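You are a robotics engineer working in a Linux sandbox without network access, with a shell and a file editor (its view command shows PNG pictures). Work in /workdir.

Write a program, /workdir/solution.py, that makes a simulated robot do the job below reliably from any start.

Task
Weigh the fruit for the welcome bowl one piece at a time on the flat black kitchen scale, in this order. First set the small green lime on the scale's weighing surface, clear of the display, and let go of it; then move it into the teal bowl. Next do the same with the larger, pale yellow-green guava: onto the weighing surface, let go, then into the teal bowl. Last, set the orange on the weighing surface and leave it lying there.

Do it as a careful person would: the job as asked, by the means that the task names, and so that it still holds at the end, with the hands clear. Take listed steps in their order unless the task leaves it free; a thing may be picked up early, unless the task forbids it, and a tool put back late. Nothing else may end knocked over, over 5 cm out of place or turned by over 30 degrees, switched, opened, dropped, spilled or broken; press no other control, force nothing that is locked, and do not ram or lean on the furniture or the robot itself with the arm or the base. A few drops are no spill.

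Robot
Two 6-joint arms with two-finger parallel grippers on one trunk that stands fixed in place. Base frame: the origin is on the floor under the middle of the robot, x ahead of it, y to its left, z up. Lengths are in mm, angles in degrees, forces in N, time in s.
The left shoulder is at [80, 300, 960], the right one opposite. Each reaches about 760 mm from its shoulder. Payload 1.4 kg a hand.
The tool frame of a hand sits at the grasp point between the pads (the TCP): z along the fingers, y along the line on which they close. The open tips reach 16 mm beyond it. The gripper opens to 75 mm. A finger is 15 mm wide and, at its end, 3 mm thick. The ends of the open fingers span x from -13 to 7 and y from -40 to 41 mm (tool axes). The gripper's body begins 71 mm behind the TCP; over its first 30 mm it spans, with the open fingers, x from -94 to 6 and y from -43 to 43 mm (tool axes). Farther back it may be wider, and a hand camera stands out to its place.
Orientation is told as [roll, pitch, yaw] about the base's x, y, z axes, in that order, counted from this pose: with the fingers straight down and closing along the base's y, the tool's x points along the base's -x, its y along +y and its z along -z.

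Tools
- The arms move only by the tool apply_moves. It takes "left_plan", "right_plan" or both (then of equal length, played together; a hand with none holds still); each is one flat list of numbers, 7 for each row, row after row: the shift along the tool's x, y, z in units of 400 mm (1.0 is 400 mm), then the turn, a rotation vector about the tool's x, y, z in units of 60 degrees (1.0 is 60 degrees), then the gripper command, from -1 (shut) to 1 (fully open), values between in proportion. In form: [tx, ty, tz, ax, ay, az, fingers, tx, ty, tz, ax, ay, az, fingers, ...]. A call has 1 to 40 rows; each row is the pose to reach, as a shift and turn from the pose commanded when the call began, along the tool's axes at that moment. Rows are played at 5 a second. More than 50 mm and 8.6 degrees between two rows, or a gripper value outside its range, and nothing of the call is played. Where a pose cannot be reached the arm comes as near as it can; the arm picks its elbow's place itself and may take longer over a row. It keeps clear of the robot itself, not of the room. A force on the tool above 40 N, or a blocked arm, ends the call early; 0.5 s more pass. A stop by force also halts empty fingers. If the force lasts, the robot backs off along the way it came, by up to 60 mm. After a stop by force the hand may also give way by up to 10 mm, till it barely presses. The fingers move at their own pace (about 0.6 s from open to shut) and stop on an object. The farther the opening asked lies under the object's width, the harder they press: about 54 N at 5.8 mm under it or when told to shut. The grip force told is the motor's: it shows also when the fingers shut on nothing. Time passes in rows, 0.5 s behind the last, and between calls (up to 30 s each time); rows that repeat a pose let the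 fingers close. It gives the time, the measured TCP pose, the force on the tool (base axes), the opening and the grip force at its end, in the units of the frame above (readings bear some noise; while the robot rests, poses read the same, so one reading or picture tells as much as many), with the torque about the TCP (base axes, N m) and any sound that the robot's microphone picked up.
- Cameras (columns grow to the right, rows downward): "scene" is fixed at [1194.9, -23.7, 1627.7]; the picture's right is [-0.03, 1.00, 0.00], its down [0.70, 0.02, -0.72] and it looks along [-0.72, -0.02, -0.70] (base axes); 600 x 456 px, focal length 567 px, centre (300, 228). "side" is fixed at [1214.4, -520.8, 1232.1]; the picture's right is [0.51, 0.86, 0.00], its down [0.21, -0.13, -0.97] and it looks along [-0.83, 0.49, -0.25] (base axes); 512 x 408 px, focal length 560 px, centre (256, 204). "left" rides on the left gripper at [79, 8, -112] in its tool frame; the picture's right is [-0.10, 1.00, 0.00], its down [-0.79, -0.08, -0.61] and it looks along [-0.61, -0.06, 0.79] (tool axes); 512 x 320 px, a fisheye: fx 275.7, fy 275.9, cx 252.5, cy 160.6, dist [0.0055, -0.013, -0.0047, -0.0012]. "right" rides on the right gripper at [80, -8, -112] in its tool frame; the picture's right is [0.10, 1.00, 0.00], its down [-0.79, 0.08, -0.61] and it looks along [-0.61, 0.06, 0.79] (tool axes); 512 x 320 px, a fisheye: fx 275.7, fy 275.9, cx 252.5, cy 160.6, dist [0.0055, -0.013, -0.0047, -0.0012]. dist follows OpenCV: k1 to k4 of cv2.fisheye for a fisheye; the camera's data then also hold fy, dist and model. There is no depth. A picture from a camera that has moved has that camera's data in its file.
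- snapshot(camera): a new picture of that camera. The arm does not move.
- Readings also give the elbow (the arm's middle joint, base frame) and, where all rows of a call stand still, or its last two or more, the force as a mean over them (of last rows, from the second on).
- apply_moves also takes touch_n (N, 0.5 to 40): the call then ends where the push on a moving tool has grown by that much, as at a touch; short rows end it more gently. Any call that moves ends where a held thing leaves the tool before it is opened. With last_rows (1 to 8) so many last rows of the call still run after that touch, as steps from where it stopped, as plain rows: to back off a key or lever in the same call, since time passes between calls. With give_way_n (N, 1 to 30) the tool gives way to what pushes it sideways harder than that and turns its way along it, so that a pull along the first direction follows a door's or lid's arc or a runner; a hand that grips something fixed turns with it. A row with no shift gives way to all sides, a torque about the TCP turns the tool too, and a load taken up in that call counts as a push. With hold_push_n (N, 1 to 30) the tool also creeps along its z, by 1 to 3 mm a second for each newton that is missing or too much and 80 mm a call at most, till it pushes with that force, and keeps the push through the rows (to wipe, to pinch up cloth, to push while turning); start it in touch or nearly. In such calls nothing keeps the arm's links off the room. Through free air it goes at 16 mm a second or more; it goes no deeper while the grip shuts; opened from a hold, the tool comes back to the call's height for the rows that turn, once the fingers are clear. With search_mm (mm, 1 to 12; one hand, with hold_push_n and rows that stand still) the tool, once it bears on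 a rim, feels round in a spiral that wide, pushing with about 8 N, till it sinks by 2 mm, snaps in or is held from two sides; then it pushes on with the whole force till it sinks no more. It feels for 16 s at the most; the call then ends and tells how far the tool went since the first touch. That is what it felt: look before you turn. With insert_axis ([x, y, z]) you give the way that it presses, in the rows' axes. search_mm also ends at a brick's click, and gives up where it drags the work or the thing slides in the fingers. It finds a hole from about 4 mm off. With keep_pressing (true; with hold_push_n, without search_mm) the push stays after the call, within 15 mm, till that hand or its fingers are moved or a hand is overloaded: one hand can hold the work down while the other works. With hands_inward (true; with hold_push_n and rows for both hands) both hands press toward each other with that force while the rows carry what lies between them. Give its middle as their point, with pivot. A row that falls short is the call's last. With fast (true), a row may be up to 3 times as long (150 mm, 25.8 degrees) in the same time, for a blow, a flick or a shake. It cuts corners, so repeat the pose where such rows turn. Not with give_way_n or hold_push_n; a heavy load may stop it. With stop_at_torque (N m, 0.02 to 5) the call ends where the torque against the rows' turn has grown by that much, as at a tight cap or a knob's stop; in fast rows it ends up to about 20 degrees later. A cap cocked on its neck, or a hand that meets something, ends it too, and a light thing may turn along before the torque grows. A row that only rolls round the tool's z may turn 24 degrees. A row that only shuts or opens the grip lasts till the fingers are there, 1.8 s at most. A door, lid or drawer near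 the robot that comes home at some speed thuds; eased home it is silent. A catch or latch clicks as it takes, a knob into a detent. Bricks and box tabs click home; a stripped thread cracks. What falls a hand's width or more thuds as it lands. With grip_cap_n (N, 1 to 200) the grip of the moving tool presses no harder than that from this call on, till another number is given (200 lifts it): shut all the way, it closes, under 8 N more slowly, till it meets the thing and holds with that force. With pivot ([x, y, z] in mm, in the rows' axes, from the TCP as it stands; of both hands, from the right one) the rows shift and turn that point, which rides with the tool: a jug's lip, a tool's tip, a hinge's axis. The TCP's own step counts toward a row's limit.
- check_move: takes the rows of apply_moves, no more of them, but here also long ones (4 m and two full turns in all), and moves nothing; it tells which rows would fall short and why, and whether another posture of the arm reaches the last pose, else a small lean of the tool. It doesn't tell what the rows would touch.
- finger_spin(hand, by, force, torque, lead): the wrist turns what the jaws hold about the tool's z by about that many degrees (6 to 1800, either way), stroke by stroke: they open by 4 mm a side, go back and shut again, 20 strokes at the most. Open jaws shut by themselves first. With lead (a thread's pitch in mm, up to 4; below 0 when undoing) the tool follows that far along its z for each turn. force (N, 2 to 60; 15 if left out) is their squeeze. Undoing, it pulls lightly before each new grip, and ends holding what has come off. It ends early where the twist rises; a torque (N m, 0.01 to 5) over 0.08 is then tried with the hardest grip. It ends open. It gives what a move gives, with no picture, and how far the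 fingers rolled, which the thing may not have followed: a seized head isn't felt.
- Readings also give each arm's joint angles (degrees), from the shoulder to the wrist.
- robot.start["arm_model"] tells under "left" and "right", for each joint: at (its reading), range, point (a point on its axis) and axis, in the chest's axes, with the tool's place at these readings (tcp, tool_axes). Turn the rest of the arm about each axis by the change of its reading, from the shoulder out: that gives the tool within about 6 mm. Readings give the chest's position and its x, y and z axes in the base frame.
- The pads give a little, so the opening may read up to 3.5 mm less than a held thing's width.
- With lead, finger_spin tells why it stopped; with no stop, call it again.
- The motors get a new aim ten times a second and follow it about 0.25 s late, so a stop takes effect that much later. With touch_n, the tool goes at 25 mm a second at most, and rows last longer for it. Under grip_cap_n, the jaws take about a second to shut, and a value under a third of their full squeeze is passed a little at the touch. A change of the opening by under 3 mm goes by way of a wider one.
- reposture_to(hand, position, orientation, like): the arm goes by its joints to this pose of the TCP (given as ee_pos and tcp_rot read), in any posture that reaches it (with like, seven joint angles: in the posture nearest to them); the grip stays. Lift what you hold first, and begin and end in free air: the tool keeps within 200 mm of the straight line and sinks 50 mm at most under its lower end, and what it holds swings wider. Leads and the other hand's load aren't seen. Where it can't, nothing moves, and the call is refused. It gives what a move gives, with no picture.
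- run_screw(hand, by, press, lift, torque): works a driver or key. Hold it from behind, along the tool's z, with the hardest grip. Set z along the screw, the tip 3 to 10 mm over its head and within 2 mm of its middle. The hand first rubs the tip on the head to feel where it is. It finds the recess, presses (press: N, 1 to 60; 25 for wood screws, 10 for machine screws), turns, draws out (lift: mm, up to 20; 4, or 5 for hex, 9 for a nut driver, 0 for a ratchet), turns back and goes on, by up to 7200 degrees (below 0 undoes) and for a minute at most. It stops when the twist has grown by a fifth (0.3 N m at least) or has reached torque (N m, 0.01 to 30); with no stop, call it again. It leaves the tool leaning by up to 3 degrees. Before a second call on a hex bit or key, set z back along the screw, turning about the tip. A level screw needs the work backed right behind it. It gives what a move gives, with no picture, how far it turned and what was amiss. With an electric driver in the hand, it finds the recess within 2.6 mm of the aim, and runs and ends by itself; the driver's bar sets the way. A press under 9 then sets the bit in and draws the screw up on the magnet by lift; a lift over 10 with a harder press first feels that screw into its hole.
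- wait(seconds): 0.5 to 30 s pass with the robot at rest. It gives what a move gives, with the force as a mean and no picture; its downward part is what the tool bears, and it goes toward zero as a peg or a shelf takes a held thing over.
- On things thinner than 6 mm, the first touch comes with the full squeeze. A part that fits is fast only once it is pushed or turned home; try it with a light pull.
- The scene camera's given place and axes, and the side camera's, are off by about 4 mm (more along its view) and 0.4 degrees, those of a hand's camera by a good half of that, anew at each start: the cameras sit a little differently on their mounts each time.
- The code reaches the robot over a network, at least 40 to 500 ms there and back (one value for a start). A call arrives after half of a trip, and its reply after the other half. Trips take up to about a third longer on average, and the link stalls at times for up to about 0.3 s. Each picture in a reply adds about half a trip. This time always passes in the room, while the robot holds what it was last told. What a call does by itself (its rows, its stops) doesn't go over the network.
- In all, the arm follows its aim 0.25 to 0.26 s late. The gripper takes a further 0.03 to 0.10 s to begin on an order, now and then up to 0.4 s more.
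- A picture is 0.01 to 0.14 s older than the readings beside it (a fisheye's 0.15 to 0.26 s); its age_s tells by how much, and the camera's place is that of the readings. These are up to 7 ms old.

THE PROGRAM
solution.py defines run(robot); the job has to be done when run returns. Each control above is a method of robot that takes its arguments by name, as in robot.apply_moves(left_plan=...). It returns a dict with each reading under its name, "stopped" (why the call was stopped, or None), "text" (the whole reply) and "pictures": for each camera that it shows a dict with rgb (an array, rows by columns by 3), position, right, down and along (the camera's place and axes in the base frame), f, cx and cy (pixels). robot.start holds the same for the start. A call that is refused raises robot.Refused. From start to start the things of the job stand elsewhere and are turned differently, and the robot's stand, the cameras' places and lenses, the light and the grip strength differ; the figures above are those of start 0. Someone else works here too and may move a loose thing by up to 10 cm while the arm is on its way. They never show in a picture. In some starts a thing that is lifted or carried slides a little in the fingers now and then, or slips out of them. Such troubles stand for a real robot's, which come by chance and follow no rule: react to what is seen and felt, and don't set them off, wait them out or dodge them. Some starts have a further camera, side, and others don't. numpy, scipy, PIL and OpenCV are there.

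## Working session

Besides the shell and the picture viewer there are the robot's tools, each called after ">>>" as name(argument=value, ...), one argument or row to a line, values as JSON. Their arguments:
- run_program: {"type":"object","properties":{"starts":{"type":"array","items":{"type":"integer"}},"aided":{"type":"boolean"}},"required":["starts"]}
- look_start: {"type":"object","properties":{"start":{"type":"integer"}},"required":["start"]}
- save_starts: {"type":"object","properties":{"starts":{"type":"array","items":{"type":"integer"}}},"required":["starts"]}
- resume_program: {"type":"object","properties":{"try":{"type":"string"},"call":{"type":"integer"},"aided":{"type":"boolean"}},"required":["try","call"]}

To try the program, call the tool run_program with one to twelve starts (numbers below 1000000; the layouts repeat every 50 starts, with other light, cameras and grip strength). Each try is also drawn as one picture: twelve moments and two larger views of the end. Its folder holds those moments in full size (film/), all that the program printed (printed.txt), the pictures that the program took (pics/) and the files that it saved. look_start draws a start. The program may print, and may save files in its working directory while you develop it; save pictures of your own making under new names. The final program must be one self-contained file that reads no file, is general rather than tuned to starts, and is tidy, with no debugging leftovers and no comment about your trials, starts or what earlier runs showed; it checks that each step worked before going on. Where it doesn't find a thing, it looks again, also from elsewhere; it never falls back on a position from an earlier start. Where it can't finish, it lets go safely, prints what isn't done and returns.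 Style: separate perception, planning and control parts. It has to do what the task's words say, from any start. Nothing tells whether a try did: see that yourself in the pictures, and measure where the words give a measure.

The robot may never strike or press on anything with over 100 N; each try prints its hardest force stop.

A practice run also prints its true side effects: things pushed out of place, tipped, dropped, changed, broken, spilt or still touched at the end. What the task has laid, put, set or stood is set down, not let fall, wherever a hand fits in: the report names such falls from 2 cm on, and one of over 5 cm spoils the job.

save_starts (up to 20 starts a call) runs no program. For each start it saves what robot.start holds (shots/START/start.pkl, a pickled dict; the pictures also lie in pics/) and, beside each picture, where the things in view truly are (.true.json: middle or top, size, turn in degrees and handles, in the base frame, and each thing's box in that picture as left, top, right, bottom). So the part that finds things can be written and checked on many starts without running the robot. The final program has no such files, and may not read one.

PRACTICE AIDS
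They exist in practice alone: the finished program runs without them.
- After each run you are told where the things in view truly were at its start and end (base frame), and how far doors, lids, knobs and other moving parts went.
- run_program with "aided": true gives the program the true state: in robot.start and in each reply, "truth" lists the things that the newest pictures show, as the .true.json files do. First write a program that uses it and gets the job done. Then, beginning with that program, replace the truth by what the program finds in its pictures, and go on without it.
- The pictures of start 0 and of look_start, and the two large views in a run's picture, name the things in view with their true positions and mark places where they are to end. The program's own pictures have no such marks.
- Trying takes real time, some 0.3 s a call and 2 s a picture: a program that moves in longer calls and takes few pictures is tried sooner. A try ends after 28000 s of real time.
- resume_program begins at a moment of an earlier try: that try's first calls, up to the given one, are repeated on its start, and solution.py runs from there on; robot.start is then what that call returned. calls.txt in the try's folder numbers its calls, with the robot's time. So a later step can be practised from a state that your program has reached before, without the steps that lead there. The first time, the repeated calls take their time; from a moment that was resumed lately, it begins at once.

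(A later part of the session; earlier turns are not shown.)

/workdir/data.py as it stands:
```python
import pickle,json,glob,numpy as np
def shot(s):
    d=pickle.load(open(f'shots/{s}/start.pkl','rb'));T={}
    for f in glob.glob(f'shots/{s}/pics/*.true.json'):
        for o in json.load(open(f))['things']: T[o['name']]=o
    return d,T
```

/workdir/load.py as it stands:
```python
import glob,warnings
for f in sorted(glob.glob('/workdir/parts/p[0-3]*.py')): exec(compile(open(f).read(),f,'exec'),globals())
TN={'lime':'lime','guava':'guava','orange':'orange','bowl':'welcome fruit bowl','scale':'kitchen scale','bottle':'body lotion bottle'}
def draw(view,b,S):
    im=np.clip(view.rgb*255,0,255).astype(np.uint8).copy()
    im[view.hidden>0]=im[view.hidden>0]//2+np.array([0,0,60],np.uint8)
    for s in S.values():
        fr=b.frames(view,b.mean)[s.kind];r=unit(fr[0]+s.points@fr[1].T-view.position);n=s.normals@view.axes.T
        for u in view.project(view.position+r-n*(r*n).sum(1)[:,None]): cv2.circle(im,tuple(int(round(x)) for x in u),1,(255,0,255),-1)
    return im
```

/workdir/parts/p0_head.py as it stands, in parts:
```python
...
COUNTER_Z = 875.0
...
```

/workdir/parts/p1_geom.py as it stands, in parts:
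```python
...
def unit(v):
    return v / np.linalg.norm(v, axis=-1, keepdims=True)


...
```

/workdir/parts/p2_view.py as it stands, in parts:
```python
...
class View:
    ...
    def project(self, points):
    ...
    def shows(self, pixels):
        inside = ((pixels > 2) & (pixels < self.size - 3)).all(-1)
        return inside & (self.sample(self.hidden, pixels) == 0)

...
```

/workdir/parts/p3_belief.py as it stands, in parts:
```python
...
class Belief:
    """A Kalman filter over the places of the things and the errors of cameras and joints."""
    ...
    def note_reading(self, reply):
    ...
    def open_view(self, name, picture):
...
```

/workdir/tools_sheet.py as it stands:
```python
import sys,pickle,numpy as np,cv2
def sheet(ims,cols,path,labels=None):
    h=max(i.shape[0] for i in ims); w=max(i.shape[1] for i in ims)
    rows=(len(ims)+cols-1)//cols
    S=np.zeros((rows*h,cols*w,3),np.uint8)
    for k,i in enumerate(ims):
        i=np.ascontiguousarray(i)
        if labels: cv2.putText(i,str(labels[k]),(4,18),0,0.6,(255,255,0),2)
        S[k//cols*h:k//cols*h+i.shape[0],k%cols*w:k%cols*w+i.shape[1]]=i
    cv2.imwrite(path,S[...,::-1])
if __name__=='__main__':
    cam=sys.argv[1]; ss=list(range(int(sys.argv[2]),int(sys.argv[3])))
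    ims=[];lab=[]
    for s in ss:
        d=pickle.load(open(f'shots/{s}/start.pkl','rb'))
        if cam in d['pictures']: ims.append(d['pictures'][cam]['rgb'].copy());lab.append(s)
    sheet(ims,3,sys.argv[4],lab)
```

View /workdir/view/a.png

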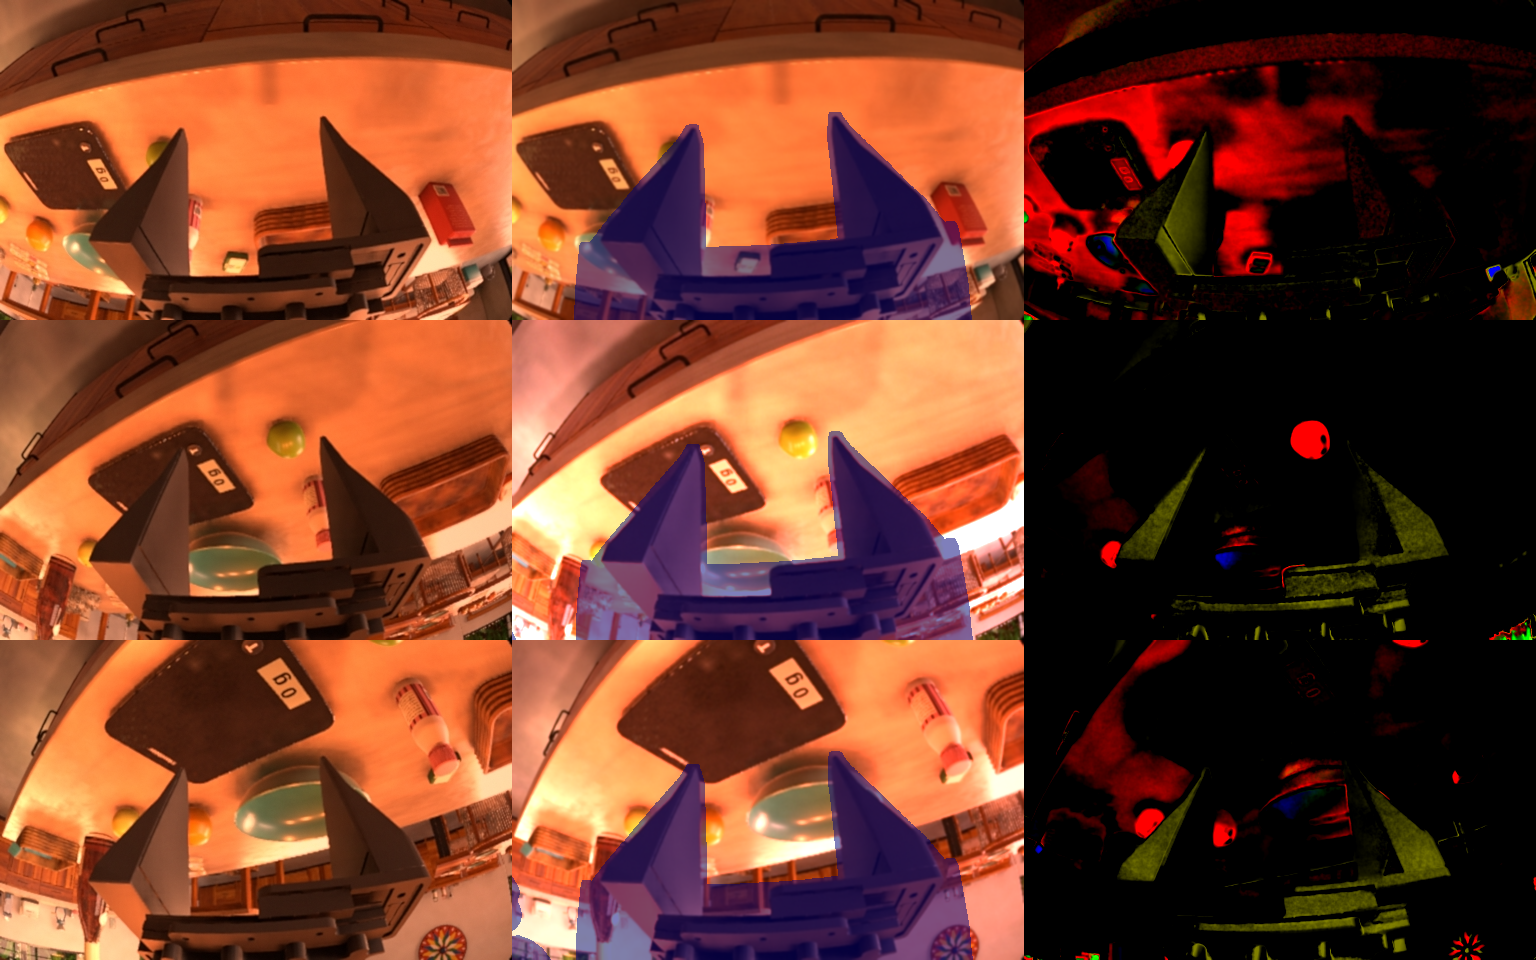

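```bash
cd /workdir && cat > t_dbg.py <<'E'
from load import *
import pickle
from data import shot
np.set_printoptions(suppress=True,linewidth=220,precision=2)
def wood(v):
    grid = np.array([[x, y, COUNTER_Z] for x in range(420, 900, 12) for y in range(-450, 450, 12)])
    pixels = v.project(grid)
    pixels = pixels[v.shows(pixels) & (unit(grid - v.position)[:, 2] < -0.35)].astype(int)
    w=v.raw[pixels[:,1],pixels[:,0]]
    w=w[(w[:,0]>1.05*w[:,1])&(w[:,0]>.3)]
    if len(w)<10: return 'none'
    return '%4d R%.2f g%.2f b%.2f c%.1f'%(len(w),np.median(w[:,0]),*np.median(w/w[:,:1],0)[1:],(w[:,0]>.98).mean())
for s in range(35):
    d,T=shot(s);b=Belief(d)
    print(s,' | '.join(wood(b.open_view(c,d['pictures'][c])) for c in ('scene','side','left','right')))
for s in (1,2,6):
    L=pickle.load(open(f'runs/006_start{s}/log.pkl','rb'));b=Belief(L[-1][2])
    for k in (0,9):
        o=[]
        for tag,cam,snap,last in L[k:k+6]:
            b.note_reading(last);o.append(wood(b.open_view(cam,snap['pictures'][cam])))
        print(s,cam,' | '.join(o))
E
python t_dbg.py
```

```text
0 2124 R0.63 g0.73 b0.47 c0.0 | 1055 R0.78 g0.75 b0.51 c0.0 | none | none
1 1636 R0.72 g0.73 b0.47 c0.0 | 1604 R0.64 g0.72 b0.48 c0.0 | none | none
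2 2306 R0.83 g0.76 b0.56 c0.0 | 1540 R0.88 g0.78 b0.59 c0.0 | none | none
3 2291 R0.78 g0.70 b0.45 c0.0 | 1887 R0.72 g0.69 b0.45 c0.0 | none | none
4 2097 R0.71 g0.75 b0.50 c0.0 | 1836 R0.72 g0.74 b0.52 c0.0 | none | none
5 1632 R0.77 g0.70 b0.45 c0.0 | 1855 R0.66 g0.72 b0.47 c0.0 | none | none
6 1998 R0.74 g0.72 b0.46 c0.0 | 2396 R0.75 g0.72 b0.49 c0.0 | none | none
7 1915 R0.69 g0.71 b0.46 c0.0 | 1438 R0.71 g0.66 b0.41 c0.0 | none | none
8 1799 R0.82 g0.74 b0.49 c0.1 | 1172 R0.80 g0.73 b0.48 c0.0 | none | none
9 2254 R0.67 g0.70 b0.45 c0.0 | 1632 R0.66 g0.73 b0.50 c0.0 | none | none
10 1890 R0.71 g0.71 b0.45 c0.0 | 1658 R0.67 g0.71 b0.45 c0.0 | none | none
11 2174 R0.69 g0.72 b0.49 c0.0 | 1843 R0.67 g0.71 b0.48 c0.0 |   11 R0.96 g0.72 b0.48 c0.0 | none
12 1834 R0.72 g0.71 b0.44 c0.0 | 1349 R0.67 g0.70 b0.45 c0.0 | none | none
13 2201 R0.65 g0.75 b0.50 c0.0 | 1257 R0.67 g0.75 b0.50 c0.0 | none | none
14 2251 R0.73 g0.72 b0.46 c0.0 |  999 R0.72 g0.75 b0.49 c0.0 | none | none
15 2151 R0.76 g0.74 b0.49 c0.0 | 1935 R0.80 g0.74 b0.49 c0.0 | none | none
16 1717 R0.71 g0.74 b0.48 c0.0 | 2282 R0.67 g0.78 b0.53 c0.0 | none | none
17 2274 R0.79 g0.71 b0.45 c0.0 | 1596 R0.64 g0.75 b0.50 c0.0 | none | none
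18 2423 R0.86 g0.72 b0.47 c0.1 | 1369 R0.80 g0.75 b0.54 c0.0 | none | none
19 1764 R0.72 g0.72 b0.46 c0.0 | 1728 R0.73 g0.74 b0.48 c0.0 | none | none
20 1762 R0.89 g0.72 b0.47 c0.1 | 2306 R0.75 g0.73 b0.47 c0.0 | none | none
21 2153 R0.68 g0.72 b0.48 c0.0 | 1840 R0.70 g0.75 b0.51 c0.0 | none | none
22 2017 R0.68 g0.68 b0.41 c0.0 |  776 R0.63 g0.76 b0.53 c0.0 | none | none
23 2344 R0.77 g0.72 b0.48 c0.0 | 1859 R0.73 g0.70 b0.45 c0.0 | none | none
24 2209 R0.74 g0.73 b0.50 c0.0 | 1347 R0.83 g0.73 b0.50 c0.0 |   33 R0.87 g0.74 b0.51 c0.0 | none
25 2377 R0.80 g0.73 b0.47 c0.0 | 1999 R0.68 g0.72 b0.47 c0.0 | none | none
26 2411 R0.72 g0.74 b0.51 c0.0 | 2177 R0.74 g0.76 b0.54 c0.0 |   33 R0.64 g0.75 b0.52 c0.0 | none
27 2247 R0.71 g0.70 b0.47 c0.0 | 1860 R0.63 g0.70 b0.47 c0.0 | none | none
28 2005 R0.73 g0.71 b0.46 c0.0 | 1713 R0.78 g0.73 b0.51 c0.0 | none | none
29 2205 R0.75 g0.77 b0.51 c0.0 |  972 R0.67 g0.72 b0.46 c0.0 | none | none
30 1967 R0.63 g0.73 b0.48 c0.0 | 1706 R0.66 g0.76 b0.55 c0.0 | none | none
31 1856 R0.82 g0.81 b0.58 c0.0 | 1812 R0.84 g0.76 b0.54 c0.0 | none | none
32 2235 R0.70 g0.74 b0.49 c0.0 |  913 R0.66 g0.73 b0.50 c0.0 | none | none
33 1810 R0.66 g0.72 b0.49 c0.0 | 2167 R0.63 g0.75 b0.53 c0.0 | none | none
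34 1902 R0.67 g0.72 b0.48 c0.0 |  970 R0.64 g0.69 b0.44 c0.0 | none | none
1 right  969 R0.71 g0.72 b0.45 c0.0 | 1415 R0.75 g0.72 b0.46 c0.0 | 1197 R0.82 g0.73 b0.48 c0.1 | 1523 R0.73 g0.73 b0.47 c0.0 | 1090 R0.72 g0.73 b0.49 c0.0 |  821 R0.69 g0.73 b0.49 c0.0
1 left 1082 R0.72 g0.70 b0.44 c0.0 | 1121 R0.70 g0.70 b0.43 c0.0 | 1392 R0.73 g0.72 b0.46 c0.0 |  824 R0.71 g0.72 b0.45 c0.0 | 1186 R0.74 g0.74 b0.47 c0.0 |  938 R0.73 g0.74 b0.47 c0.0
2 right 1088 R0.91 g0.76 b0.56 c0.1 | 1279 R0.82 g0.75 b0.54 c0.0 | 1152 R0.81 g0.75 b0.54 c0.0 | 1415 R0.79 g0.75 b0.54 c0.0 | 1038 R0.78 g0.75 b0.54 c0.0 |  887 R0.82 g0.75 b0.55 c0.0
2 left 1095 R0.85 g0.74 b0.53 c0.1 | 1181 R0.80 g0.74 b0.54 c0.0 | 1314 R0.83 g0.75 b0.55 c0.0 |  815 R0.80 g0.74 b0.54 c0.0 | 1161 R0.90 g0.75 b0.56 c0.1 |  973 R0.85 g0.75 b0.55 c0.0
6 right  986 R0.76 g0.75 b0.50 c0.0 | 1187 R0.69 g0.76 b0.52 c0.0 | 1048 R0.73 g0.77 b0.55 c0.0 | 1334 R0.74 g0.77 b0.53 c0.0 |  856 R0.69 g0.78 b0.55 c0.0 |  742 R0.72 g0.78 b0.57 c0.0
6 left 1239 R1.00 g0.49 b0.24 c0.6 | 1571 R0.94 g0.47 b0.22 c0.4 | 1590 R1.00 g0.51 b0.25 c0.5 | 1107 R0.98 g0.50 b0.24 c0.5 | 1422 R1.00 g0.58 b0.28 c0.6 | 1171 R1.00 g0.58 b0.28 c0.6
```

```bash
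cd /workdir && python - <<'E'
from data import shot
from tools_sheet import sheet
import cv2
ims=[];lab=[]
for s in range(35):
    d,T=shot(s)
    for c in ('left','right'): ims.append(cv2.resize(d['pictures'][c]['rgb'],(192,120),interpolation=cv2.INTER_AREA));lab.append(s)
sheet(ims,10,'view/a.png',lab)
E
```

```text
(no output)
```

View /workdir/view/a.png

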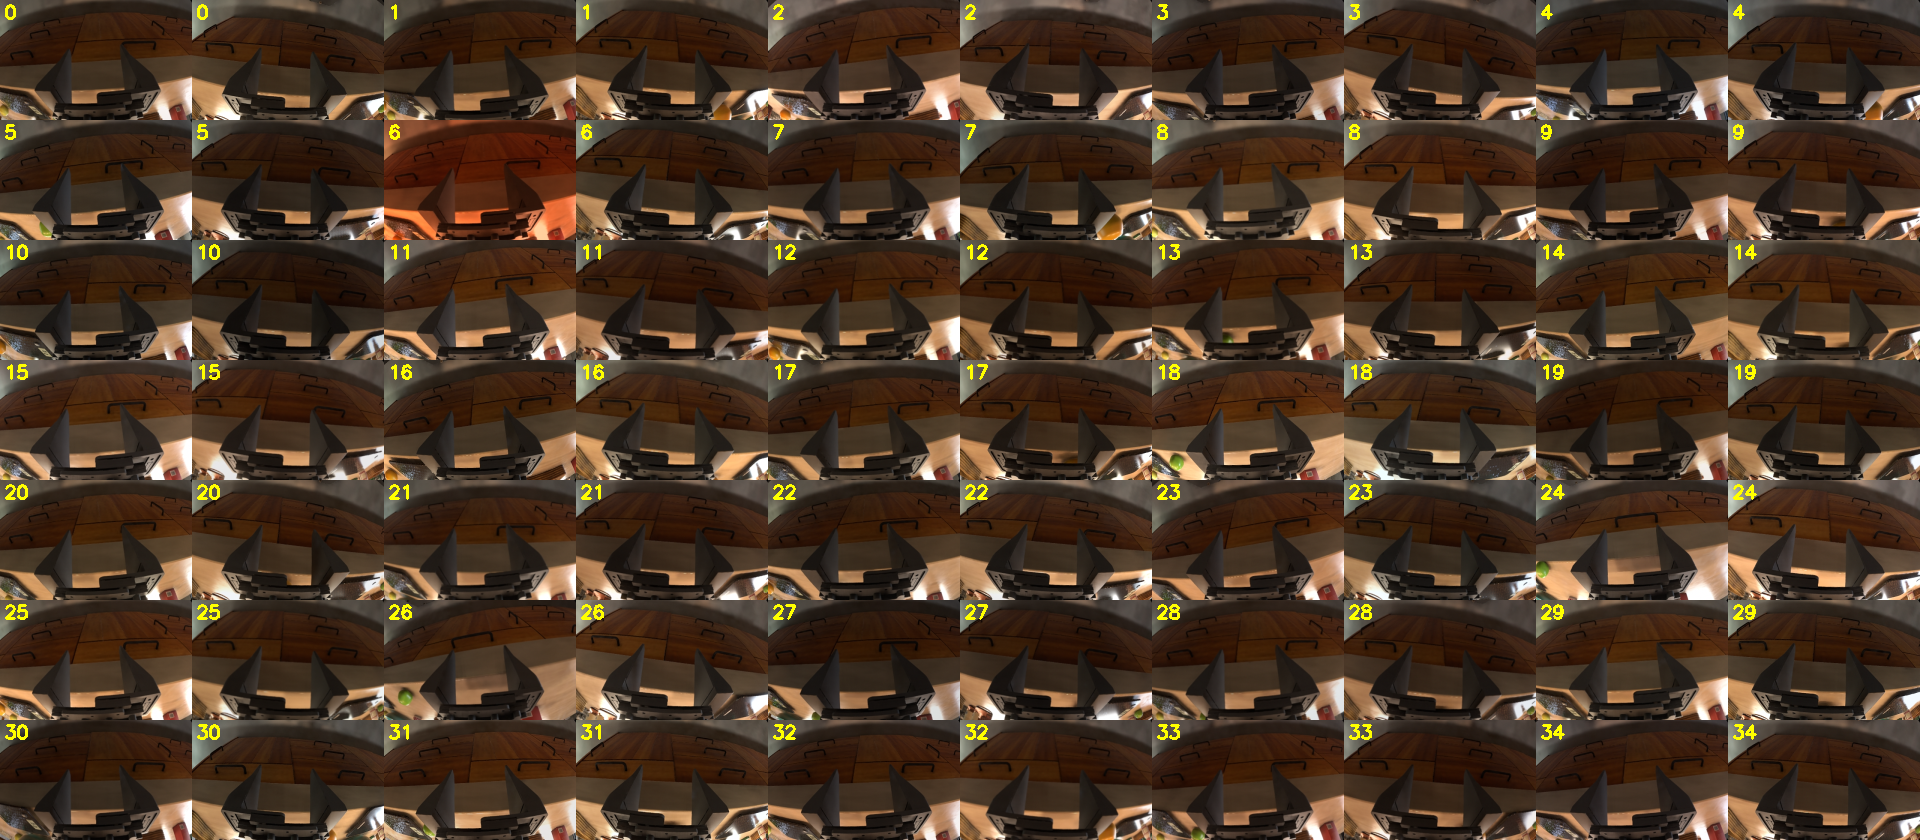

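```bash
cd /workdir && ls -la . parts && cat parts/p0_head.py parts/p1_geom.py
```

```text
.:
total 1852
drwxr-xr-x  8 agent agent    4096 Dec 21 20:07 .
drwxr-xr-x 22 root  root     4096 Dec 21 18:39 ..
-rw-r--r--  1 agent agent 1690895 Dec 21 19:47 calib.pkl
-rw-r--r--  1 agent agent    2543 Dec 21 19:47 calib.py
-rw-r--r--  1 agent agent     760 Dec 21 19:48 calib2.py
-rw-r--r--  1 agent agent     916 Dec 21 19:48 calib3.py
-rw-r--r--  1 agent agent    2341 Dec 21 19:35 colstat.py
-rw-r--r--  1 agent agent     239 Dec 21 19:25 data.py
-rw-r--r--  1 agent agent    1657 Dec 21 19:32 jfit.py
-rw-r--r--  1 agent agent    1728 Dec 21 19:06 kin_explore.py
-rw-r--r--  1 agent agent    1645 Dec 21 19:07 lib0.py
-rw-r--r--  1 agent agent    1810 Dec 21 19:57 lib1.py
-rw-r--r--  1 agent agent     696 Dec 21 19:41 load.py
drwxr-xr-x  2 agent agent    4096 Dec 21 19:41 parts
drwxr-xr-x  2 agent agent    4096 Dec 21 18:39 pics
-rw-r--r--  1 agent agent   77179 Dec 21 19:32 posefit.pkl
-rw-r--r--  1 agent agent    5352 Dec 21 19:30 posefit.py
drwxr-xr-x 15 agent agent    4096 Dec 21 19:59 runs
drwxr-xr-x 37 agent agent    4096 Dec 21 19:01 shots
-rw-r--r--  1 agent agent   11290 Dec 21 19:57 solution.py
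drwxr-xr-x  3 agent agent    4096 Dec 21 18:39 start0
-rw-r--r--  1 agent agent     912 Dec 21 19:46 t_close.py
-rw-r--r--  1 agent agent    1023 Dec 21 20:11 t_dbg.py
-rw-r--r--  1 agent agent    1397 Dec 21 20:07 t_fing.py
-rw-r--r--  1 agent agent     995 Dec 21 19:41 t_fixed.py
-rw-r--r--  1 agent agent    1186 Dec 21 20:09 t_hand.py
-rw-r--r--  1 agent agent     333 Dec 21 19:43 t_maps.py
-rw-r--r--  1 agent agent     776 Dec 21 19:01 tools_sheet.py
drwxr-xr-x  2 agent agent    4096 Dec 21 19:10 view
-rw-r--r--  1 agent agent     717 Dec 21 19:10 viz.py

parts:
total 56
drwxr-xr-x 2 agent agent  4096 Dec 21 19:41 .
drwxr-xr-x 8 agent agent  4096 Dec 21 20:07 ..
-rw-r--r-- 1 agent agent  2102 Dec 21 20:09 p0_head.py
-rw-r--r-- 1 agent agent  6651 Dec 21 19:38 p1_geom.py
-rw-r--r-- 1 agent agent 14840 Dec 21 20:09 p2_view.py
-rw-r--r-- 1 agent agent 16975 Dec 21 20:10 p3_belief.py
"""Weigh the lime and the guava and put them into the bowl, then leave the orange on the scale.

Perception fits the outlines of the things to the pictures and feeds one filter, which holds the
places of the things together with the errors of the cameras and of the arms' joints.
Planning searches hand poses and paths that are within reach and clear of everything known.
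Control plays them on the soft arms, corrects them by eye and checks every step.

Lengths are in mm and angles in radians, in the base frame, unless a name says otherwise.
"""
import itertools
from dataclasses import dataclass

import cv2
import numpy as np
from scipy.ndimage import map_coordinates
from scipy.spatial.transform import Rotation

DEG = np.pi / 180
UP = np.array([0.0, 0.0, 1.0])
SIDES = ("left", "right")

# The workplace and the sizes of the things in it.
COUNTER_Z = 875.0
COUNTER_FRONT = 380.0
WORK_X = (COUNTER_FRONT, 980.0)
WORK_Y = (-560.0, 560.0)
SCALE_HALF = np.array([85.0, 110.0])     # the scale's own y points to the end with the display
SCALE_HEIGHT = 18.0
PAN_CENTRE = np.array([0.0, -18.0])
PAN_HALF = np.array([73.0, 70.0])
DISPLAY_CENTRE = np.array([0.0, 86.0])
DISPLAY_HALF = np.array([29.0, 12.5])
BOWL_RIM = np.array([105.0, 100.0])
BOWL_HEIGHT = 62.0
BOWL_PROFILE = np.array([[0, 9], [25, 9.5], [45, 12], [62, 18], [78, 29], [92, 45], [101, 62.0]])
BOTTLE_RADIUS = 19.0
BOTTLE_HEIGHT = 110.0
CAP_RADIUS = 15.0                        # the bottle is found by its pink cap, taken as a ball
CAP_HEIGHT = 99.0


@dataclass(frozen=True)
class Fruit:
    radius: float        # across
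    squash: float        # upright radius as a share of that
    height: float        # of its middle over what it lies on
    roundness: float     # how far its outline may be from that shape
    hues: tuple
    saturation: float    # the least


FRUITS = {"lime": Fruit(21.6, 0.91, 18.5, 1.6, (61, 92), 0.5),
          "guava": Fruit(29.1, 1.0, 28.7, 0.5, (39, 63), 0.46),
          "orange": Fruit(35.6, 0.97, 34.5, 0.4, (24, 43), 0.7)}


class Unfinished(Exception):
    """A step that could not be done."""


# ======================================================================================
# Geometry of the robot
# ======================================================================================

def unit(v):
    return v / np.linalg.norm(v, axis=-1, keepdims=True)


def turn(axis, angle):
    """Rotation matrices about the x, y or z axis (0, 1, 2) for any array of angles."""
    angle = np.asarray(angle, float)
    i, j = (axis + 1) % 3, (axis + 2) % 3
    out = np.zeros(angle.shape + (3, 3))
    out[..., axis, axis] = 1
    out[..., i, i] = out[..., j, j] = np.cos(angle)
    out[..., j, i] = np.sin(angle)
    out[..., i, j] = -np.sin(angle)
    return out


def spin(vector):
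    return Rotation.from_rotvec(vector).as_matrix()


def act(axes, vector):
    return (axes @ np.asarray(vector, float)[..., None])[..., 0]


FINGERS_DOWN = turn(1, np.pi)


def read_pose(reply, side):
    axes = Rotation.from_euler("xyz", reply[side + "_tcp_rot"], degrees=True).as_matrix() @ FINGERS_DOWN
    return np.array(reply[side + "_ee_pos"], float), axes


class Kinematics:
    """One arm. Joint vectors are (swing, shoulder, elbow, pitch, yaw, roll), alike for both arms."""

    def __init__(self, start, side):
        model = start["arm_model"][side]
        used = [0, 1, 3, 4, 5, 6]
        points = np.array(model["point"])[used] + start["chest position"]
        tool_axes = np.array(model["tool_axes"]).T
        mirror = -1 if side == "left" else 1
        self.side = side
        self.signs = np.array([mirror, 1, 1, 1, mirror, mirror])
        self.zero = np.array([0, 0, 0, 0, 90, 0])
        limits = (np.array(model["range"])[used].T - self.zero) * self.signs * DEG
        self.low, self.high = limits.min(0), limits.max(0)
        at = self.from_reading(model["at"])
        upper, fore = (turn(2, -at[0]) @ (points[k + 1] - points[k]) for k in (1, 2))
        yaw_axis = np.array(model["axis"][5])
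        wrist = points[4] + yaw_axis * ((points[5] - points[4]) @ yaw_axis)
        self.base = np.array([points[0, 0], points[0, 1], points[1, 2]])
        self.offset = np.linalg.norm(points[1] - self.base)
        self.lengths = np.linalg.norm([upper, fore, wrist - points[3]], axis=1)
        self.straight = at[1] + at[2] - np.arctan2(fore[0], fore[2])
        self.tool = tool_axes.T @ (np.array(model["tcp"]) + start["chest position"] - wrist)

    def from_reading(self, angles):
        return (np.array(angles, float)[[0, 1, 3, 4, 5, 6]] - self.zero) * self.signs * DEG

    def chain(self, q):
        """Shoulder, elbow, pitch joint, wrist and TCP, with the axes of the wrist link and the tool."""
        plane = turn(2, q[..., 0])
        link = plane @ turn(1, q[..., 1] + q[..., 2] + q[..., 3])
        axes = link @ turn(0, q[..., 4]) @ turn(2, q[..., 5])
        shoulder = self.base + self.offset * plane[..., 0]
        elbow = shoulder + self.lengths[0] * (plane @ turn(1, q[..., 1]))[..., 2]
        pitch = elbow + self.lengths[1] * (plane @ turn(1, q[..., 1] + q[..., 2] - self.straight))[..., 2]
        wrist = pitch + self.lengths[2] * link[..., 2]
        return (shoulder, elbow, pitch, wrist, wrist + act(axes, self.tool)), link, axes

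    def pose(self, q):
        points, _, axes = self.chain(q)
        return points[-1], axes

    def jacobian(self, q, point):
        """Shift of a point on the hand and turn of the hand for each joint, 6 x 6."""
        (shoulder, elbow, pitch, wrist, _), link, axes = self.chain(q)
        joint_axes = np.array([UP, link[:, 1], link[:, 1], link[:, 1], link[:, 0], axes[:, 2]])
        pivots = np.array([self.base, shoulder, elbow, pitch, wrist, wrist])
        return np.vstack([np.cross(joint_axes, point - pivots).T, joint_axes.T])

    def solve(self, position, axes):
        """Joint vectors with the elbow up; NaN where a pose is out of reach."""
        wrist = position - act(axes, self.tool) - self.base
        swing = np.arctan2(wrist[..., 1], wrist[..., 0])
        local = turn(2, -swing) @ axes
        slope = np.arctan2(local[..., 0, 2], local[..., 2, 2]) % (2 * np.pi)
        yaw = -np.arcsin(np.clip(local[..., 1, 2], -1, 1))
        roll = np.arctan2(local[..., 1, 0], local[..., 1, 1])
        upper, fore, link = self.lengths
        out = np.hypot(wrist[..., 0], wrist[..., 1]) - self.offset - link * np.sin(slope)
        high = wrist[..., 2] - link * np.cos(slope)
        with np.errstate(invalid="ignore"):
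            bend = np.arccos((out ** 2 + high ** 2 - upper ** 2 - fore ** 2) / (2 * upper * fore))
        shoulder = np.arctan2(out, high) - np.arctan2(fore * np.sin(bend), upper + fore * np.cos(bend))
        elbow = bend + self.straight
        return np.stack([swing, shoulder, elbow, slope - shoulder - elbow, yaw, roll], -1)

    def azimuth(self, point):
        return np.arctan2(point[1] - self.base[1], point[0] - self.base[0])

    def radius(self, point):
        return np.hypot(point[0] - self.base[0], point[1] - self.base[1])

    def balls(self, q, opening):
        """Balls that cover the hand, its camera and the arm: centres, radii and which are fingers."""
        (shoulder, elbow, pitch, wrist, tcp), link, axes = self.chain(q)
        hand, fingers = hand_balls(self.side, opening)
        centres = tcp[..., None, :] + hand[:, :3] @ np.swapaxes(axes, -1, -2)
        arm = [wrist - 70 * link[..., 0], pitch]
        arm += [a + (b - a) * t for a, b in ((pitch, elbow), (elbow, shoulder)) for t in (0.2, 0.4, 0.6, 0.8, 1.0)]
        radii = np.r_[hand[:, 3], 44, np.full(len(arm) - 1, 40.0)]
        return np.concatenate([centres, np.stack(arm, -2)], -2), radii, np.arange(len(radii)) < fingers


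def hand_balls(side, opening):
    """Rows of x, y, z and radius in the tool frame, the fingers' first, and the count of those."""
    finger = np.array([[4, 1.5, 13, 3], [-7, 1.5, 13, 3], [4, 2, 0, 3], [-18, 2, 2, 3], [4, 4, -14, 4],
                       [-28, 4, -12, 4], [4, 6, -28, 6], [-18, 6, -28, 6], [-38, 6, -30, 6], [3, 9, -44, 9],
                       [-22, 9, -44, 9], [-48, 9, -46, 9]], float)
    root = np.array([[x, 10, -60, 11] for x in (2, -25, -52, -78)], float)
    sided = [(part + [0, opening / 2, 0, 0]) * [1, sign, 1, 1] for part in (finger, root) for sign in (1, -1)]
    body = [[x, y, -86, 17] for x in (-8, -44, -80) for y in (-30, 0, 30)]
    body += [[3, y, -69, 9] for y in (-24, -8, 8, 24)] + [[-44, 0, z, 32] for z in (-115, -145, -175, -205)]
    lean = 1 if side == "left" else -1
    camera = [[x, lean * (x + 44) / 14, -124, 8] for x in (-4, 10, 24, 38, 52, 66)] + [[88, 9 * lean, -123, 19]]
    return np.vstack(sided + [body, camera]), 2 * len(finger)
```

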